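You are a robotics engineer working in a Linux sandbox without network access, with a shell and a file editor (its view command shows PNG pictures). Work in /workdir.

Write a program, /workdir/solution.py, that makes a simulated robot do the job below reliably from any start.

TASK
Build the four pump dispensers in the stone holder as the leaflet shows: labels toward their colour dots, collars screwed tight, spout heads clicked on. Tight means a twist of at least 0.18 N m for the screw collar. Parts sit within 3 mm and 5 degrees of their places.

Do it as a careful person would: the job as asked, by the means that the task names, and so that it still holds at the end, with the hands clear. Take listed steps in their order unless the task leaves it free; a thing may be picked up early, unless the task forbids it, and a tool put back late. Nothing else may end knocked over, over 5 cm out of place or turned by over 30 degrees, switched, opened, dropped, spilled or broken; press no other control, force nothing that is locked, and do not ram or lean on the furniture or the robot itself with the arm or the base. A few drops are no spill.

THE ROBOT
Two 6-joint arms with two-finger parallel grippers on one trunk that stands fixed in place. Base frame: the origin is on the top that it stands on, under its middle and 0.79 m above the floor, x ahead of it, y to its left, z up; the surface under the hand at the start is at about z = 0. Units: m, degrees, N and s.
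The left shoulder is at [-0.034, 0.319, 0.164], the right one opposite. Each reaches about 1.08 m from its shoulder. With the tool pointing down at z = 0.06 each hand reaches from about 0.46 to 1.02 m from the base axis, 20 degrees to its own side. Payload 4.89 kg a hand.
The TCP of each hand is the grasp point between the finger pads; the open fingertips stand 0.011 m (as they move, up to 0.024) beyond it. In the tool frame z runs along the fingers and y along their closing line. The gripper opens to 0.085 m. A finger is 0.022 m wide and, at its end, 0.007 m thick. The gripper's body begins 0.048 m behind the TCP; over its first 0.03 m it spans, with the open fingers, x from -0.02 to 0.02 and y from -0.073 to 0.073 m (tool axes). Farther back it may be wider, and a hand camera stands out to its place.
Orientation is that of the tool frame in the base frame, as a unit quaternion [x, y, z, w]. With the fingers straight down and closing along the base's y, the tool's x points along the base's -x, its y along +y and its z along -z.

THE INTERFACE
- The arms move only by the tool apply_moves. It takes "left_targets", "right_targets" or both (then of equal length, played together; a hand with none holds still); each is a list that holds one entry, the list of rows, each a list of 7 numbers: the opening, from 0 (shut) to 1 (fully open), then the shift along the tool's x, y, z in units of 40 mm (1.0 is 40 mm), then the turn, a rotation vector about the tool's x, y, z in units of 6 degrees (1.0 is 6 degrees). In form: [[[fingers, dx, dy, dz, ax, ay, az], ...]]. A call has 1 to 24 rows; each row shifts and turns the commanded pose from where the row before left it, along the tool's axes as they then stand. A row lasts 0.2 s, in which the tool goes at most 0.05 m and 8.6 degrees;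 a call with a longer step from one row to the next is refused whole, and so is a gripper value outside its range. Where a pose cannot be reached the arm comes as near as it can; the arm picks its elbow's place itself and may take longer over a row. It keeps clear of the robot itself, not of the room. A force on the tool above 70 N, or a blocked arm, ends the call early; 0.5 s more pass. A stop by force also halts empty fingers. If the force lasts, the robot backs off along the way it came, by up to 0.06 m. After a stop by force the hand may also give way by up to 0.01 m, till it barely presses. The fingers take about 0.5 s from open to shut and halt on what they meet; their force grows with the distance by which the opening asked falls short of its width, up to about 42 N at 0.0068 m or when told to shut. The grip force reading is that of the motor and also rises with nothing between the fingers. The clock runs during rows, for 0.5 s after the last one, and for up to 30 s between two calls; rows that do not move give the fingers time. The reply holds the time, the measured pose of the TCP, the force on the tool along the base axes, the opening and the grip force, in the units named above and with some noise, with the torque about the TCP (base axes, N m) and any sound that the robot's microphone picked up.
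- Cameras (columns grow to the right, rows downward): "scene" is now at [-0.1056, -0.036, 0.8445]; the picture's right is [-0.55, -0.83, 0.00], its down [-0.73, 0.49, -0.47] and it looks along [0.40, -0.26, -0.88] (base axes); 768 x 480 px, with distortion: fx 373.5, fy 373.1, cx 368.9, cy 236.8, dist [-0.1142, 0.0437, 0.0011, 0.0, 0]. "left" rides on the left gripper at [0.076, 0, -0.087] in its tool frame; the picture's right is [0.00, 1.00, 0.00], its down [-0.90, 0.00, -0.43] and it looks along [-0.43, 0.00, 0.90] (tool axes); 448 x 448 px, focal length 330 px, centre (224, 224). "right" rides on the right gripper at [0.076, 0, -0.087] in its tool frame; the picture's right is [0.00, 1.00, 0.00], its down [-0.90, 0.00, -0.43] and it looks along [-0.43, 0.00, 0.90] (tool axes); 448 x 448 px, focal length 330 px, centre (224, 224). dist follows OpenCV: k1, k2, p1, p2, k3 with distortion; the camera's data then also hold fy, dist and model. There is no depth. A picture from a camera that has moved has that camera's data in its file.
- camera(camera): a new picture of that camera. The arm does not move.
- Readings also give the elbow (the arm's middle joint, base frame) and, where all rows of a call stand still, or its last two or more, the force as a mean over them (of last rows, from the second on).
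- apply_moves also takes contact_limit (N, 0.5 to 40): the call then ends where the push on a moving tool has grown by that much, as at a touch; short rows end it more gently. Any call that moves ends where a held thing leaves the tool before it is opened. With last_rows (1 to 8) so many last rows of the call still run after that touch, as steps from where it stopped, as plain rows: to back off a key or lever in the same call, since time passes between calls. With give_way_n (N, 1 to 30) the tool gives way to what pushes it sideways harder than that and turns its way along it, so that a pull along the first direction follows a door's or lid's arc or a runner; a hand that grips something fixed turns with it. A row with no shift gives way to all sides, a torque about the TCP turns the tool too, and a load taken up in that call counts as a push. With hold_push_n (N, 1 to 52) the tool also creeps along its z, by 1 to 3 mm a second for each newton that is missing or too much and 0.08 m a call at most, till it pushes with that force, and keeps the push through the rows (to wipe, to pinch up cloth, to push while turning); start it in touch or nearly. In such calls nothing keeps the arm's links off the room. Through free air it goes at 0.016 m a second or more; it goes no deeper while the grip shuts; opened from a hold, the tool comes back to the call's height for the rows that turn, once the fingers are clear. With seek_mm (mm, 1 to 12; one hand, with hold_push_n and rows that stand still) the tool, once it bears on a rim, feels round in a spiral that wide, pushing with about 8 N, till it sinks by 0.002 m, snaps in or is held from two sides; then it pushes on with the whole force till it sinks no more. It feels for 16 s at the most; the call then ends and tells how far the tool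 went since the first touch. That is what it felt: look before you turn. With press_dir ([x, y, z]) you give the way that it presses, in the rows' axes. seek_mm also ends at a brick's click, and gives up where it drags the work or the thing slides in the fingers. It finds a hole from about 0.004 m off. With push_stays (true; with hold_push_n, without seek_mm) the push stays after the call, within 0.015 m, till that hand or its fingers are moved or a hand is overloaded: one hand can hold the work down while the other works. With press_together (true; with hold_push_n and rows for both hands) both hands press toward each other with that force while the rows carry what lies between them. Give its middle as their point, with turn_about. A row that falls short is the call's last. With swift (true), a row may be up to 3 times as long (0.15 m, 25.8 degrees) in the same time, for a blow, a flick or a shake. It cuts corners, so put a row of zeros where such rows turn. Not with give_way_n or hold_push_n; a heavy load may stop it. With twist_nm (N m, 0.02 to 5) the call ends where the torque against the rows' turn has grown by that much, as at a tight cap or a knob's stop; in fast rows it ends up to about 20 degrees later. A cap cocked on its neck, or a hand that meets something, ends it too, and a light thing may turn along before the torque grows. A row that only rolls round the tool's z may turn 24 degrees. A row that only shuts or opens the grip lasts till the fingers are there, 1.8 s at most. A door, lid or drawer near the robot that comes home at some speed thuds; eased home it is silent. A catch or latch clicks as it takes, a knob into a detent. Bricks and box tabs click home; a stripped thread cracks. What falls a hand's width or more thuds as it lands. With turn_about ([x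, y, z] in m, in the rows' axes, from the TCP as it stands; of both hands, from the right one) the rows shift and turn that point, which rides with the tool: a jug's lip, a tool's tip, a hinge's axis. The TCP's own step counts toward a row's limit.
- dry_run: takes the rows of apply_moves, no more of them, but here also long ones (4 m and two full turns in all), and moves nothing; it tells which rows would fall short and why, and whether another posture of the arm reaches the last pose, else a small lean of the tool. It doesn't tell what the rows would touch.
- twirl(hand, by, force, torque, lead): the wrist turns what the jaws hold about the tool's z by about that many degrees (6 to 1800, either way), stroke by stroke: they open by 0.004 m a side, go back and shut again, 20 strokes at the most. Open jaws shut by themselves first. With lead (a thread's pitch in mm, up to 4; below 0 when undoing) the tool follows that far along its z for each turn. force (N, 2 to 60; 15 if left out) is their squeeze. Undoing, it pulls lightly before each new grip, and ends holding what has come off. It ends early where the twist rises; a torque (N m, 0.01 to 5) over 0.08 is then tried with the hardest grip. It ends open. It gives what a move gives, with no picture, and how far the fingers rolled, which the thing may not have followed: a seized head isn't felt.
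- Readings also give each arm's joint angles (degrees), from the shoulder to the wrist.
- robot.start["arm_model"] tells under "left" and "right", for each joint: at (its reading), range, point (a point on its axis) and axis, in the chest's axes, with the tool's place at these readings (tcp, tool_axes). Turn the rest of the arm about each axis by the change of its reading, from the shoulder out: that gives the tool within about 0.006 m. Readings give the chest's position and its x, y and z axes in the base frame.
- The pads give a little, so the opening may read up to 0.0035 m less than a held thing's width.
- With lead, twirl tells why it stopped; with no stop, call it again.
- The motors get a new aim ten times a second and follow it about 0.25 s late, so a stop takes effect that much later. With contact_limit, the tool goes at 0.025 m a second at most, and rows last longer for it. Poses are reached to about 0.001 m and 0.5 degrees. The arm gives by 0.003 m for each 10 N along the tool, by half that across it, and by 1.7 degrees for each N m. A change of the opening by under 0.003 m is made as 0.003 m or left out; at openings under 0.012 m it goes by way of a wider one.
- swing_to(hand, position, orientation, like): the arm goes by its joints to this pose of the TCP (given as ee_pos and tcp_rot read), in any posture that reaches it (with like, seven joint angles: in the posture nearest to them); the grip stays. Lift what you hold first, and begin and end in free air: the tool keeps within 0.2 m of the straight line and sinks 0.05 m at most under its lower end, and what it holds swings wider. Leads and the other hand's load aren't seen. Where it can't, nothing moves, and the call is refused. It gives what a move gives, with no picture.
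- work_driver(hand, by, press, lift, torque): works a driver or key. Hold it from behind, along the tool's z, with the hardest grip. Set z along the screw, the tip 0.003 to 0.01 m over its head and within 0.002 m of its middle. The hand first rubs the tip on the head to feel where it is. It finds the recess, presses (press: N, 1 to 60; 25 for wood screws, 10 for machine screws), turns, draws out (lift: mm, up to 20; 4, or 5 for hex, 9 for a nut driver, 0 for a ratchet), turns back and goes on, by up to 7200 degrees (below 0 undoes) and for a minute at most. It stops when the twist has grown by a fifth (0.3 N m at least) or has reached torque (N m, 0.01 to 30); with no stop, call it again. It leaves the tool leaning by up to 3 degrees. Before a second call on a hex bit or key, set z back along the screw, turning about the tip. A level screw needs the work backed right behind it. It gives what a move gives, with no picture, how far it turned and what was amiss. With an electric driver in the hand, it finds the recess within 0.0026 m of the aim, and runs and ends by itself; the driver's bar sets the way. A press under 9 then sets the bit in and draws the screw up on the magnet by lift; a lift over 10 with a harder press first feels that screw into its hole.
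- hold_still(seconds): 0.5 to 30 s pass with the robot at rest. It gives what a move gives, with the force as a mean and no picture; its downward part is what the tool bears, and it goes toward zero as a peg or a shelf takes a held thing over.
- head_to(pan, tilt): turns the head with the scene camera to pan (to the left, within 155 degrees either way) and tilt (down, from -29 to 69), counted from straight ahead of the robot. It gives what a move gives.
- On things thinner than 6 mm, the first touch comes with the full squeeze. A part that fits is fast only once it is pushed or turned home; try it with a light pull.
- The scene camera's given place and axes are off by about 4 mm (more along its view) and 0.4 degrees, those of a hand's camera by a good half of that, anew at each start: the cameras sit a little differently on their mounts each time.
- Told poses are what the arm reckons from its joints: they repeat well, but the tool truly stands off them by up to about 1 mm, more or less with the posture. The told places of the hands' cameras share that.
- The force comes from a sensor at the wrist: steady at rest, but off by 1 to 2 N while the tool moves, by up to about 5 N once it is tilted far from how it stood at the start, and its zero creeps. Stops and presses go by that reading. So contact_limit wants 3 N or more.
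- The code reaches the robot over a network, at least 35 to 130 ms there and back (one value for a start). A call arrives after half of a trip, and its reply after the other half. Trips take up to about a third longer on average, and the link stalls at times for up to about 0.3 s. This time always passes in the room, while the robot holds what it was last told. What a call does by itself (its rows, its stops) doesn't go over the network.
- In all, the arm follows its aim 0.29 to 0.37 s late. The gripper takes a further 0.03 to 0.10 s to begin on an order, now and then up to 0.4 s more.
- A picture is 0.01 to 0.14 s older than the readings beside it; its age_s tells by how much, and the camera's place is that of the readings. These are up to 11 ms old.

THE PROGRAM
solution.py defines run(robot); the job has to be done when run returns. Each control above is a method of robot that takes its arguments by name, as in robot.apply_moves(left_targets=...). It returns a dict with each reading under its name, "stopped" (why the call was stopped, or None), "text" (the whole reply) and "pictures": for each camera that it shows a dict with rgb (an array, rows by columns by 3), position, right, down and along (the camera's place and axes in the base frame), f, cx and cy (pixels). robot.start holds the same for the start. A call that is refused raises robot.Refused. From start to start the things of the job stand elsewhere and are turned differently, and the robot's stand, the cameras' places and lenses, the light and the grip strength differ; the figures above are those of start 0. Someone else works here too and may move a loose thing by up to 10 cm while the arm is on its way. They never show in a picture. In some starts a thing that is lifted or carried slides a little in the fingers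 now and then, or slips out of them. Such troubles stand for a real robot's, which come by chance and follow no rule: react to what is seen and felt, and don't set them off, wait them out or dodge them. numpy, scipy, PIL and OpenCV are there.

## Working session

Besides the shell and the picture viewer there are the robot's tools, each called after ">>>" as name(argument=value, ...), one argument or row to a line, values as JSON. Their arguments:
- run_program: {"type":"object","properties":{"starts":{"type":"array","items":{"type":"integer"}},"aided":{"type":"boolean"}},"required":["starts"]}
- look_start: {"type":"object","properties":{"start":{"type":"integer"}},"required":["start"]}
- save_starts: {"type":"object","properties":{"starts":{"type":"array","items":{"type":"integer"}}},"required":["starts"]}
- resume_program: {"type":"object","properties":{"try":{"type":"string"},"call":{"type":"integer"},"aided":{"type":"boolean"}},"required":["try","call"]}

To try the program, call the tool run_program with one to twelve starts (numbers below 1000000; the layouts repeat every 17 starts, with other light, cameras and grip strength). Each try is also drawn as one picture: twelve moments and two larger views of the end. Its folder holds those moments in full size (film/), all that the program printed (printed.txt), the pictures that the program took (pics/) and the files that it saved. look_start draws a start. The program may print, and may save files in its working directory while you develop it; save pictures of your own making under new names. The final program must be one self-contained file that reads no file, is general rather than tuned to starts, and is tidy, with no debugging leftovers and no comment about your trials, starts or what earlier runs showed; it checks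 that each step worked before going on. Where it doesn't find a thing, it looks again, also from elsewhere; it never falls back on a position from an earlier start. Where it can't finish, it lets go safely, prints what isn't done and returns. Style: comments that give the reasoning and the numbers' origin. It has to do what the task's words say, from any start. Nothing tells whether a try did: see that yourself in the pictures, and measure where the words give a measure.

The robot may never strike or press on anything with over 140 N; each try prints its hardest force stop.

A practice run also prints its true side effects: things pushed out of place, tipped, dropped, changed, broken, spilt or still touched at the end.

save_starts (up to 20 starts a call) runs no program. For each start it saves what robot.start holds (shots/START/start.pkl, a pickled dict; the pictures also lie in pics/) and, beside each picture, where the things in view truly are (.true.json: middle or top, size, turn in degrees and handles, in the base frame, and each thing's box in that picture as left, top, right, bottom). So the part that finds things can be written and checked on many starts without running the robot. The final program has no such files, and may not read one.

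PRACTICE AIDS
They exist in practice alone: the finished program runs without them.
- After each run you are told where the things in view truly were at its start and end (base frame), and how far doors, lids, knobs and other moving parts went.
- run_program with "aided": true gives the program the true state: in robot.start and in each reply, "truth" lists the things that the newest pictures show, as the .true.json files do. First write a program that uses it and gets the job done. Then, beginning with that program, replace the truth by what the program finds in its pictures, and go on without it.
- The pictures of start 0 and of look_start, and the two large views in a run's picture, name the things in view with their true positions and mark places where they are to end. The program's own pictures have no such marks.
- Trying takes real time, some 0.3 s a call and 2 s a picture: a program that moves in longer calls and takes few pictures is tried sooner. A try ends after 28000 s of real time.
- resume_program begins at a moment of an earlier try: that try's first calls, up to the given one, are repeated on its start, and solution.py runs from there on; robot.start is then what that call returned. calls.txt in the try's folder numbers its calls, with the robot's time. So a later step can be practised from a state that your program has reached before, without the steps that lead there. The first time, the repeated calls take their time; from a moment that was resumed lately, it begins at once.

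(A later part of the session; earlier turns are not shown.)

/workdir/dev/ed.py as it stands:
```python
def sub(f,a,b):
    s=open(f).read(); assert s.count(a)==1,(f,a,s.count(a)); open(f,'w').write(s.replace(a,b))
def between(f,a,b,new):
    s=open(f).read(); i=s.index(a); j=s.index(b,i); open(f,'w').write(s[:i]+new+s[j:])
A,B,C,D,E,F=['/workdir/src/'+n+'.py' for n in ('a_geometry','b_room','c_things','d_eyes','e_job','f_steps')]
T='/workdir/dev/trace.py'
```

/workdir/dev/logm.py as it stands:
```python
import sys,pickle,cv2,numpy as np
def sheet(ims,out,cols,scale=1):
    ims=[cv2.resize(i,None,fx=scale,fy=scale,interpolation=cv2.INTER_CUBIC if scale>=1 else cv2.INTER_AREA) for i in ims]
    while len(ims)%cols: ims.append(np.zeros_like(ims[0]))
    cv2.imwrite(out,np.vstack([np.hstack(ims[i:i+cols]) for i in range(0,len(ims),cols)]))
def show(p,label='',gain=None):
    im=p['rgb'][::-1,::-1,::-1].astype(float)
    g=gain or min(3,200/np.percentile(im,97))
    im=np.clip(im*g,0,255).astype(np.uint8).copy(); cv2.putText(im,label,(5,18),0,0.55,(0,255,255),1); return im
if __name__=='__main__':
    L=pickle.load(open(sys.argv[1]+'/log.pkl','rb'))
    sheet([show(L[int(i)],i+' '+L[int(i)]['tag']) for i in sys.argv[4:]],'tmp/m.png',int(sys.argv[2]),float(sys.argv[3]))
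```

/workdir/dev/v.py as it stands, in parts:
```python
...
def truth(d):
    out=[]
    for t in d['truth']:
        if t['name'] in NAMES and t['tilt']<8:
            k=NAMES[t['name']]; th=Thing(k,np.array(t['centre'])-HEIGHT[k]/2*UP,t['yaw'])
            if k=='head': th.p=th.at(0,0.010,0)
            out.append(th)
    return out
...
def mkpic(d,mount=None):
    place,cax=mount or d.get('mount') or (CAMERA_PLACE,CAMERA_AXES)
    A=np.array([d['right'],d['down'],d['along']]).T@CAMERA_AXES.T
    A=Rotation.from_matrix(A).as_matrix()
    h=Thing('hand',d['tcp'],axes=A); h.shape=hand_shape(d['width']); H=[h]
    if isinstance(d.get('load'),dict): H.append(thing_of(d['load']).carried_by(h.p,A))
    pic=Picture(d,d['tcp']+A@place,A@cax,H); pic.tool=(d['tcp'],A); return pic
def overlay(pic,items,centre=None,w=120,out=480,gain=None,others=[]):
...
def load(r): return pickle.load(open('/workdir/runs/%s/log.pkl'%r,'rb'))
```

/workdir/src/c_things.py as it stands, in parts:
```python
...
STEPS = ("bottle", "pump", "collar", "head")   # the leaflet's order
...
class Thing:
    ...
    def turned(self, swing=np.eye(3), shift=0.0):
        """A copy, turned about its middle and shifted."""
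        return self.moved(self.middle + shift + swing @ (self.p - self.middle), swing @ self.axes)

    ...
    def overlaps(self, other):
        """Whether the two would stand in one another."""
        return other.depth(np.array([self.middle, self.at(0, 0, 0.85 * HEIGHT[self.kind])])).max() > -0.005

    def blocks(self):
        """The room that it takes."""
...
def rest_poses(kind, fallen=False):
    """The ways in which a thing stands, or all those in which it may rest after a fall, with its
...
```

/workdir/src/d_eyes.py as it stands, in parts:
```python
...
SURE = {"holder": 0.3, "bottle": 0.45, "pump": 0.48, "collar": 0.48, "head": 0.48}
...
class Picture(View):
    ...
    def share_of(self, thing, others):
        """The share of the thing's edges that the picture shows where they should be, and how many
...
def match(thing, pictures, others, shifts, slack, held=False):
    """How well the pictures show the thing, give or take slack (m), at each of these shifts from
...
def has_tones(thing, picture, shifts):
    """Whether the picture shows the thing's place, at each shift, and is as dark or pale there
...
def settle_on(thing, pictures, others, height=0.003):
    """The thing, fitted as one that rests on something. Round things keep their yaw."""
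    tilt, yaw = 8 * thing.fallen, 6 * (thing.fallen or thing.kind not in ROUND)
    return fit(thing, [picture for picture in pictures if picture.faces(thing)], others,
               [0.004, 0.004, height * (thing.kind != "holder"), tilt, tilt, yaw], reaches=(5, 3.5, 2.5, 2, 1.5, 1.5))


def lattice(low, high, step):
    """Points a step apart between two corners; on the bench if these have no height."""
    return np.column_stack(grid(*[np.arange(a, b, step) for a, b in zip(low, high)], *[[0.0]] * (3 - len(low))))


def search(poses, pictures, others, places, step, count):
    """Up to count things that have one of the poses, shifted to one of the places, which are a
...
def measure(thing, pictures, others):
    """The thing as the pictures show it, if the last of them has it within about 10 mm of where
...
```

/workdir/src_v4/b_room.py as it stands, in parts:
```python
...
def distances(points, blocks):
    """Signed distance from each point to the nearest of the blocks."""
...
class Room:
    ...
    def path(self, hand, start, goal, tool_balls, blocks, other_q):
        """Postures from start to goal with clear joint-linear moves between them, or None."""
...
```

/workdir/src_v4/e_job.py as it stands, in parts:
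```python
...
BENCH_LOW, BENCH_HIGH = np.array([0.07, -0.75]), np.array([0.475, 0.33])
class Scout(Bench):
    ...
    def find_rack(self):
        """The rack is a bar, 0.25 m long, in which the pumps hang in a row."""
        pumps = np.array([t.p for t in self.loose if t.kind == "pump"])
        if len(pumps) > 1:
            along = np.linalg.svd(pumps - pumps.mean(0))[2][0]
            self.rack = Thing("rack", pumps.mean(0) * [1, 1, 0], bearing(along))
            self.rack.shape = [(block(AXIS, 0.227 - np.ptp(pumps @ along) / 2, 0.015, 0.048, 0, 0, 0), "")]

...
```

View /workdir/tmp/ma.png

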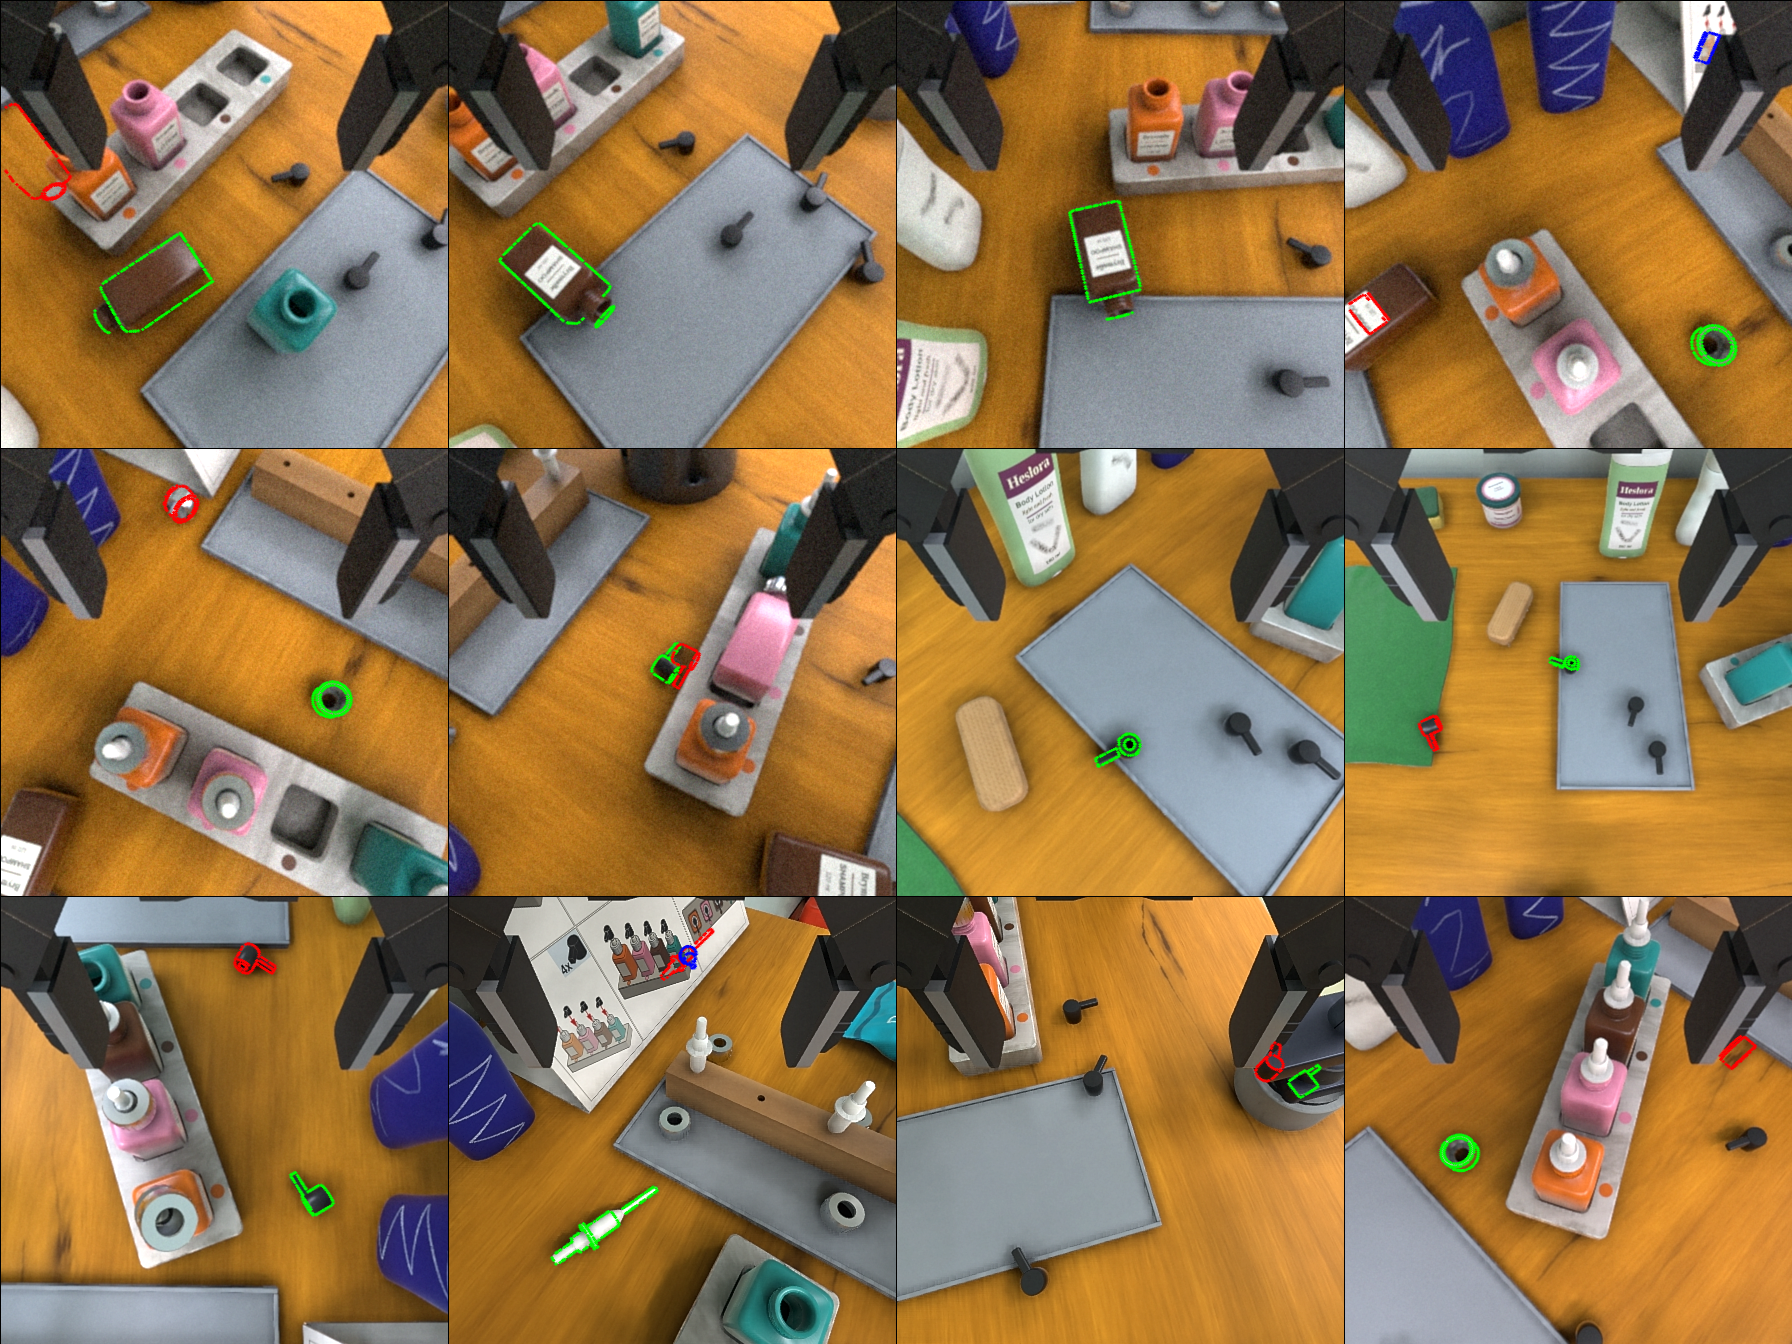

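View /workdir/tmp/mb.png

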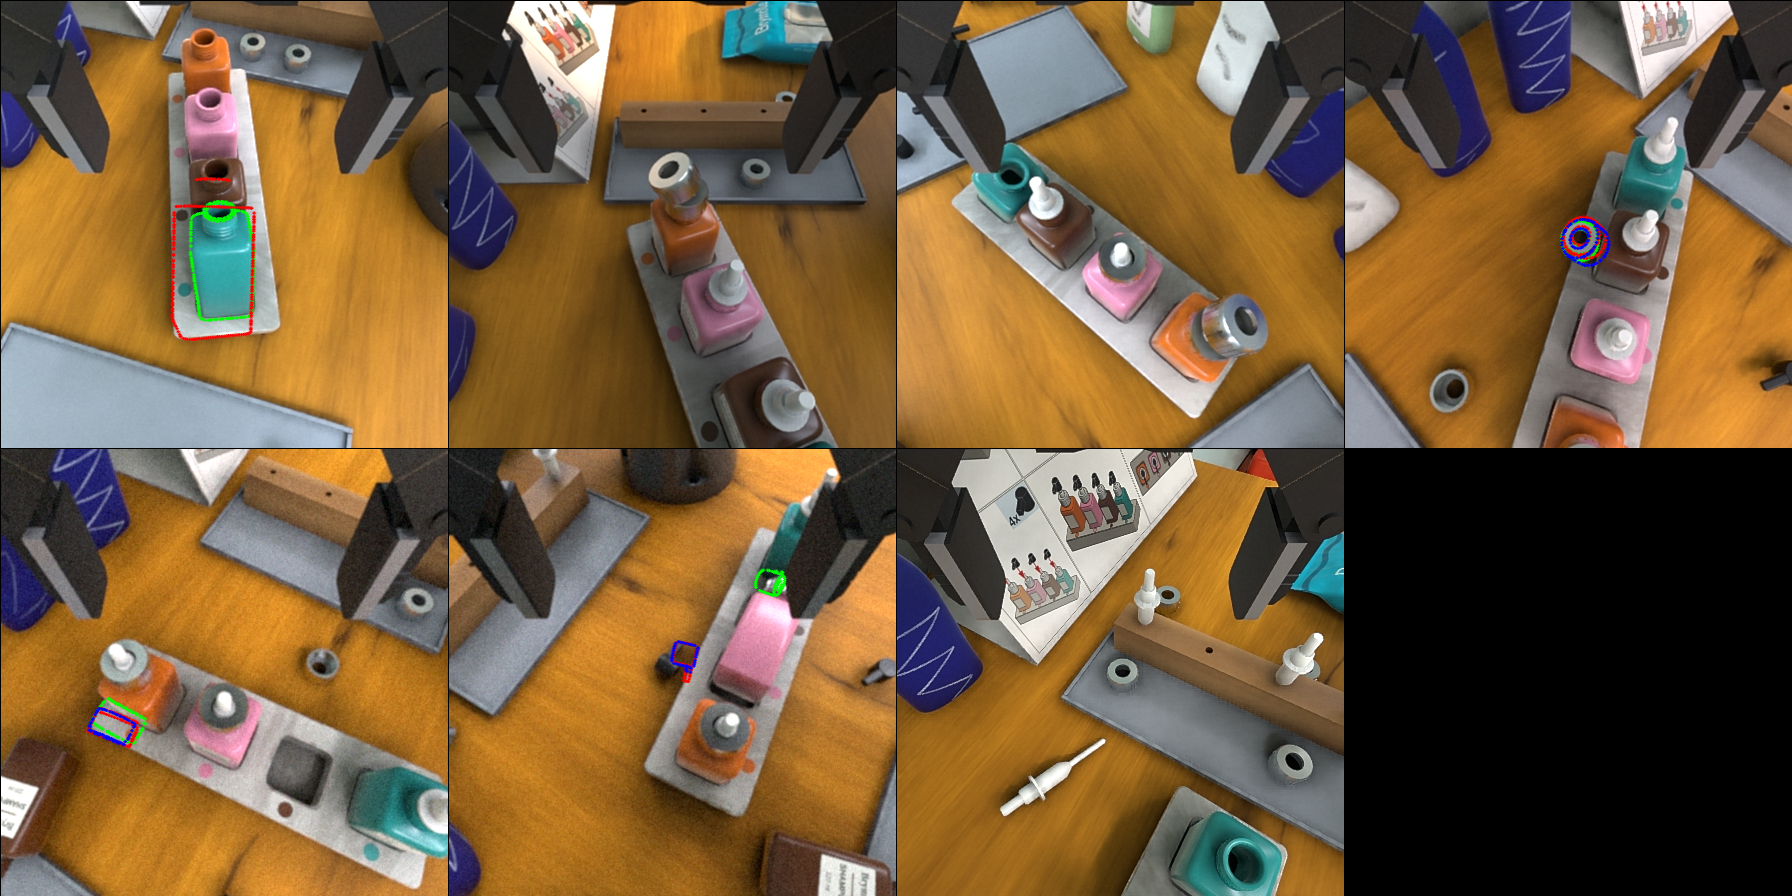

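```bash
cd /workdir; export OMP_NUM_THREADS=1 OPENBLAS_NUM_THREADS=1; sed -n '/^def search/,/^def measure/p' src_v4/d_eyes.py; python3 - <<'E'
import sys; sys.path.insert(0,'/workdir/dev')
from ed import *
between(D,"def search(","def measure(",'''def search(poses, pictures, others, places, step, count):
    """Up to count things that have one of the poses, shifted to one of the places, which are a
    step apart; the clearest first."""
    solid = [t for t in others if (poses[0].kind, t.kind) != ("collar", "pump")]   # a collar may be round a pump
    places = places[distances(places + np.mean([pose.middle for pose in poses], 0), [b for t in solid for b in t.blocks()]) > 0.003]
    cells = (places - places.min(0, initial=1)) // [0.09, 0.09, 0.06] @ [10000, 100, 1]   # over a cell, a thing looks much the same
    guesses = []
    for pose in poses:
        likely = np.any([has_tones(pose, picture, places) for picture in pictures], 0)
        for cell in np.unique(cells[likely]):
            here = places[likely & (cells == cell)]
            scores = match(pose.turned(shift=here.mean(0)), pictures, [], here - here.mean(0), 0.7 * step)
            for _ in range(3):
                guesses += [(scores.max(), pose, here[scores.argmax()])] * int(scores.max() > 0.15)
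                scores = scores * (np.linalg.norm(here - here[scores.argmax()], axis=1) > 0.02)
    # The best guesses are fitted; many at one place count less, to leave room for other places.
    guesses = sorted(guesses, key=lambda guess: -guess[0])[:1000]
    middles = np.reshape([pose.middle + shift for _, pose, shift in guesses], (-1, 3))
    rivals = np.tril(np.linalg.norm(middles - middles[:, None], axis=-1) < 0.012).sum(1)
    order = np.argsort(0.08 * rivals - [score for score, _, _ in guesses])[:4 * count + 8 + 12 * poses[0].fallen]
    fits = (settle_on(guesses[i][1].turned(shift=guesses[i][2]), pictures, others) for i in order)
    found = []
    for thing in sorted(filter(None, fits), key=lambda t: -t.score):
        if len(found) < count and not any(thing.overlaps(t) for t in solid + found):
            thing = settle_on(thing, pictures, others + found)   # those found so far may hide some of it
            if thing and thing.score > SURE[thing.kind] and any(has_tones(thing, picture, np.zeros(3)) for picture in pictures):
                found.append(thing)
    return found


''')
E
cat > tmp/t_survey.py <<'E'
import sys; sys.path.insert(0,'/workdir/dev')
from v import *
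for r in sys.argv[1:]:
    L=load(r); P=[mkpic(d) for d in L[:5]]; TR=[t for d in L[:5] for t in truth(d)]; others=[]; t0=time.time(); out=[]
    for kind in ('holder',)+STEPS:
        step=0.006 if kind=='holder' else 0.003
        F=search(rest_poses(kind),P,others,lattice(BENCH_LOW,BENCH_HIGH,step),step,1 if kind=='holder' else 4)
        others+=F
        if kind=='pump':
            class J: pass
            j=J(); j.loose=others; j.rack=None; Scout.find_rack(j); others+=[j.rack]*(j.rack is not None)
        n=len({tuple(np.round(t.p[:2],2)) for t in TR if t.kind==kind})
        out.append('%s %d/%d '%(kind[:3],len(F),n)+' '.join('%.2f%s'%(t.score,'' if min([np.linalg.norm((t.p-x.p)[:2]) for x in TR if x.kind==kind]+[9])<0.005 or not TR else '!!') for t in F))
    print(r,'%.0fs'%(time.time()-t0),' | '.join(out),flush=True)
E
(python3 tmp/t_survey.py 024_start14 024_start16 024_start2 024_start5 024_start7 020_start3 > tmp/a.txt 2>&1 &) ; python3 tmp/t_survey.py 024_start9 025_start2 025_start4 025_start6 025_start8 021_start0 > tmp/b.txt 2>&1; sleep 15; cat tmp/a.txt tmp/b.txt
```

```text
def search(poses, pictures, others, low, high, count):
    """Up to count things that rest in one of the poses, with their middles between two corners
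    of the bench; the clearest first."""
    step = 0.006 if poses[0].kind == "holder" else 0.003
    x, y = grid(np.arange(low[0], high[0], step), np.arange(low[1], high[1], step))
    places = np.column_stack([x, y, 0 * x])
    places = places[distances(places + 0.012 * UP, [b for other in others for b in other.blocks()]) > 0.003]
    cells = (places[:, :2] - low) // 0.09 @ [100, 1]   # over a cell, a thing looks much the same
    guesses = []
    for pose in poses:
        likely = np.any([has_tones(pose, picture, places) for picture in pictures], 0)
        for cell in np.unique(cells[likely]):
            here = places[likely & (cells == cell)]
            scores = match(pose.turned(shift=here.mean(0)), pictures, [], here - here.mean(0), 0.7 * step)
            for _ in range(3):
                best = here[scores.argmax()]
                guesses.append((scores.max(), pose.turned(shift=best)))
                scores = scores * (np.linalg.norm(here - best, axis=1) > 0.02)
    tried = []
    for score, guess in sorted(guesses, key=lambda guess: -guess[0]):
        if score > 0.15 and len(tried) < 4 * count + 8 and sum(np.linalg.norm(guess.middle - t.middle) < 0.012 for t in tried) < 2:
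            tried.append(guess)
    found = []
    for thing in sorted(filter(None, (settle_on(guess, pictures, others) for guess in tried)), key=lambda t: -t.score):
        if len(found) < count and not any(thing.overlaps(t) for t in others + found):
            thing = settle_on(thing, pictures, others + found)   # those found so far may hide some of it
            if thing and thing.score > SURE and any(has_tones(thing, picture, np.zeros(3)) for picture in pictures):
                found.append(thing)
    return found


def measure(thing, pictures, others):
024_start14 50s hol 1/1 0.64 | bot 3/4 0.81 0.70 0.68 | pum 4/4 0.85 0.78 0.84 0.61 | col 4/4 0.86 0.80 0.80 0.69 | hea 4/4 0.82 0.75 0.78 0.72
024_start16 51s hol 1/1 0.61 | bot 4/4 0.77 0.75 0.73 0.49 | pum 4/4 0.85 0.85 0.76 0.64 | col 4/4 0.92 0.89 0.83 0.82 | hea 4/4 0.90 0.88 0.81 0.83
024_start2 46s hol 1/1 0.46 | bot 3/4 0.72 0.62 0.56 | pum 4/4 0.80 0.79 0.76 0.58 | col 4/4 0.81 0.79 0.75 0.75 | hea 4/4 0.80 0.75 0.71 0.64
024_start5 50s hol 1/1 0.65 | bot 4/4 0.80 0.80 0.74 0.51 | pum 4/4 0.82 0.83 0.79 0.73 | col 4/4 0.85 0.85 0.84 0.81 | hea 4/4 0.86 0.81 0.80 0.66
024_start7 50s hol 1/1 0.68 | bot 3/4 0.73 0.72 0.64 | pum 4/4 0.83 0.81 0.80 0.60 | col 4/4 0.85 0.84 0.79 0.80 | hea 4/4 0.84 0.80 0.79 0.78
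020_start3 53s hol 1/1 0.55 | bot 4/4 0.83 0.76 0.73 0.49 | pum 4/4 0.84 0.78 0.80 0.75 | col 4/4 0.88 0.86 0.87 0.78 | hea 4/4 0.84 0.84 0.81 0.79
024_start9 50s hol 1/1 0.57 | bot 4/4 0.70 0.70 0.70 0.52 | pum 4/4 0.85 0.83 0.80 0.67 | col 4/4 0.83 0.79 0.72 0.70 | hea 4/4 0.84 0.81 0.80 0.76
025_start2 52s hol 1/1 0.48 | bot 4/4 0.75 0.62 0.56 0.50 | pum 4/4 0.79 0.78 0.70 0.57 | col 4/4 0.80 0.77 0.73 0.73 | hea 4/4 0.73 0.71 0.68 0.68
025_start4 45s hol 1/1 0.60 | bot 4/4 0.74 0.74 0.69 0.47 | pum 4/4 0.76 0.76 0.73 0.70 | col 3/4 0.78 0.72 0.70 | hea 4/4 0.83 0.80 0.79 0.72
025_start6 48s hol 1/1 0.53 | bot 4/4 0.74 0.74 0.65 0.60 | pum 4/4 0.84 0.81 0.81 0.68 | col 4/4 0.87 0.85 0.83 0.75 | hea 4/4 0.82 0.82 0.80 0.75
025_start8 51s hol 1/1 0.46 | bot 3/4 0.70 0.63 0.63 | pum 4/4 0.81 0.75 0.69 0.64 | col 4/4 0.85 0.83 0.85 0.82 | hea 4/4 0.82 0.80 0.75 0.69
021_start0 50s hol 1/1 0.64 | bot 4/4 0.77 0.82 0.55 0.62 | pum 4/4 0.92 0.85 0.84 0.67 | col 4/4 0.88 0.83 0.80 0.78 | hea 4/3 0.80 0.82!! 0.75 0.73
```

```bash
cd /workdir; export OMP_NUM_THREADS=1 OPENBLAS_NUM_THREADS=1; for r in 024_start14 024_start7 025_start8 025_start4; do sed -n '1,/^PICK/p' runs/$r/printed.txt | grep -A5 "search bottle" | grep "search\|bottle" | cut -c1-90; done
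cat > tmp/t_b.py <<'E'
import sys; sys.path.insert(0,'/workdir/dev')
from v import *
ims=[]
for r in ['024_start14','024_start7','025_start8','024_start2','024_start16']:
    L=load(r); P=[mkpic(d) for d in L[:5]]; TR={tuple(np.round(t.p[:2],2)):t for d in L[:5] for t in truth(d)}; TR=list(TR.values())
    B=[t for t in TR if t.kind=='bottle']; res=[]
    for b in B:
        f=settle_on(b,P,[t for t in TR if t is not b and t.kind in('holder','bottle')]); f0=settle_on(b,P,[t for t in TR if t.kind=='holder'])
        res.append((f0.score,b)); print(r,(b.p*1e3).round(),'%.2f %.2f'%(f.score,f0.score),[('%.2f/%d'%p.share_of(f,[t for t in TR if t is not b])) for p in P])
    b=min(res,key=lambda x:x[0])[1]
    for p in sorted(P,key=lambda p:-p.share_of(b,[])[1])[:2]: ims.append(overlay(p,[(b,(0,255,0))],b.middle,150,360))
sheet(ims,'tmp/m.png',4)
E
python3 tmp/t_b.py
```

```text
  search bottle pic[0, 1, 2, 3, 4] 13s 
      bottle [345.7   2.7   7. ] y1 sc 0.85
      bottle [423.1 -75.2   7.5] y0 sc 0.73
      bottle [345.5 -75.4   7.5] y1 sc 0.72
    read bottle [345.7   2.7   7. ] y-89 True [146 102 119]
    read bottle [423.1 -75.2   7.5] y-90 True [179 117  27]
  search bottle pic[7, 8, 9, 10, 11, 12, 13] 14s 
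      bottle [422.7   2.1   2. ] y1 sc 0.81
    read bottle [422.7   2.1   2. ] y1 False None
    measure pic[14] bottle moved [-0.7  0.9  4. ] -1 sc 0.83 ERR [ 0.1 -1.  -0.5] 90
    read bottle [422.1   3.    6. ] y0 False None
    measure pic[14, 15] bottle moved [1.  1.5 0. ] -2 sc 0.84 ERR [ 1.   0.6 -0.5] 88
  search bottle pic[0, 1, 2, 3, 4] 14s 
      bottle [341.4  55.8   6. ] y89 sc 0.82
      bottle [340.5 -22.1   6.1] y1 sc 0.77
      bottle [418.9  55.    4.7] y1 sc 0.67
    read bottle [341.4  55.8   6. ] y-91 True [140  95 110]
    read bottle [340.5 -22.1   6.1] y-89 True [ 39 135 131]
  search bottle pic[7, 8, 9, 10, 11, 12, 13] 17s 
      bottle [417.8 -21.9   6.4] y1 sc 0.74
    read bottle [417.8 -21.9   6.4] y1 False None
    measure pic[14] bottle moved [-0.4 -0.2 -0.4] -2 sc 0.83 ERR [ 0.4 -0.1 -0.5] 90
    read bottle [417.4 -22.1   6. ] y-1 False None
    measure pic[14, 15] bottle moved [ 0.1 -0.1  0. ] -1 sc 0.86 ERR [ 0.5 -0.2 -0.5] 89
  search bottle pic[0, 1, 2, 3, 4] 13s 
      bottle [336.4 168.4   6.8] y2 sc 0.76
      bottle [339.2  90.7   6.6] y2 sc 0.67
      bottle [415.8  93.2   6.9] y2 sc 0.72
      bottle [417.2 171.3   3.9] y4 sc 0.52
    read bottle [336.4 168.4   6.8] y-88 True [145 101 121]
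  search bottle pic[0, 1, 2, 3, 4] 12s 
      bottle [343.5 -43.2   6.5] y0 sc 0.77
      bottle [ 420.9 -121.4    7.1] y-0 sc 0.74
      bottle [ 324.1 -127.4    7. ] y53 sc 0.72
      bottle [418.9 -43.5   7.3] y86 sc 0.51
    read bottle [343.5 -43.2   6.5] y-90 True [139 101 120]
024_start14 [422. -74.   6.] 0.74 0.68 ['0.60/109', '0.82/103', '0.80/108', '0.78/54', '0.00/0']
024_start14 [345.   4.   6.] 0.84 0.84 ['0.90/131', '0.77/128', '0.83/130', '0.00/0', '0.00/0']
024_start14 [422.   4.   6.] 0.36 0.30 ['0.19/106', '0.75/94', '0.17/108', '0.00/0', '0.00/0']
024_start14 [345. -74.   6.] 0.67 0.65 ['0.69/61', '0.67/133', '0.68/134', '0.61/36', '0.00/0']
024_start7 [417. -22.   6.] 0.58 0.52 ['0.54/115', '0.84/95', '0.37/114', '0.81/18', '0.00/0']
024_start7 [341.  57.   6.] 0.76 0.74 ['0.78/139', '0.76/133', '0.73/96', '0.00/0', '0.00/0']
024_start7 [418.  56.   6.] 0.63 0.59 ['0.57/109', '0.75/107', '0.57/113', '0.00/0', '0.00/0']
024_start7 [340. -21.   6.] 0.73 0.73 ['0.71/136', '0.76/129', '0.71/134', '0.00/0', '0.00/0']
025_start8 [416.  93.   6.] 0.72 0.63 ['0.77/104', '0.76/102', '0.57/57', '0.00/0', '0.00/0']
025_start8 [337. 168.   6.] 0.71 0.71 ['0.64/128', '0.77/137', '0.00/0', '0.00/0', '0.00/0']
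025_start8 [414. 171.   6.] 0.42 0.39 ['0.44/98', '0.40/111', '0.00/0', '0.00/0', '0.00/0']
025_start8 [339.  90.   6.] 0.62 0.62 ['0.61/135', '0.65/133', '0.57/46', '0.00/0', '0.00/0']
024_start2 [420. -21.   6.] 0.43 0.37 ['0.41/117', '0.56/102', '0.32/111', '0.00/0', '0.00/0']
024_start2 [282. 123.   1.] 0.69 0.69 ['0.76/144', '0.62/141', '0.00/0', '0.00/0', '0.00/0']
024_start2 [420.  57.   6.] 0.55 0.55 ['0.43/117', '0.65/120', '0.55/120', '0.00/0', '0.00/0']
024_start2 [343. -21.   6.] 0.62 0.62 ['0.61/131', '0.60/131', '0.64/142', '0.00/0', '0.00/0']
024_start16 [420. -21.   6.] 0.50 0.43 ['0.44/115', '0.71/98', '0.37/110', '0.00/0', '0.00/0']
024_start16 [343.  57.   6.] 0.72 0.72 ['0.76/132', '0.76/131', '0.61/89', '0.00/0', '0.00/0']
024_start16 [435.  65.   6.] 0.74 0.74 ['0.68/107', '0.75/110', '0.78/118', '0.00/0', '0.00/0']
024_start16 [343. -21.   6.] 0.76 0.76 ['0.77/138', '0.75/129', '0.77/131', '0.00/0', '0.00/0']
```

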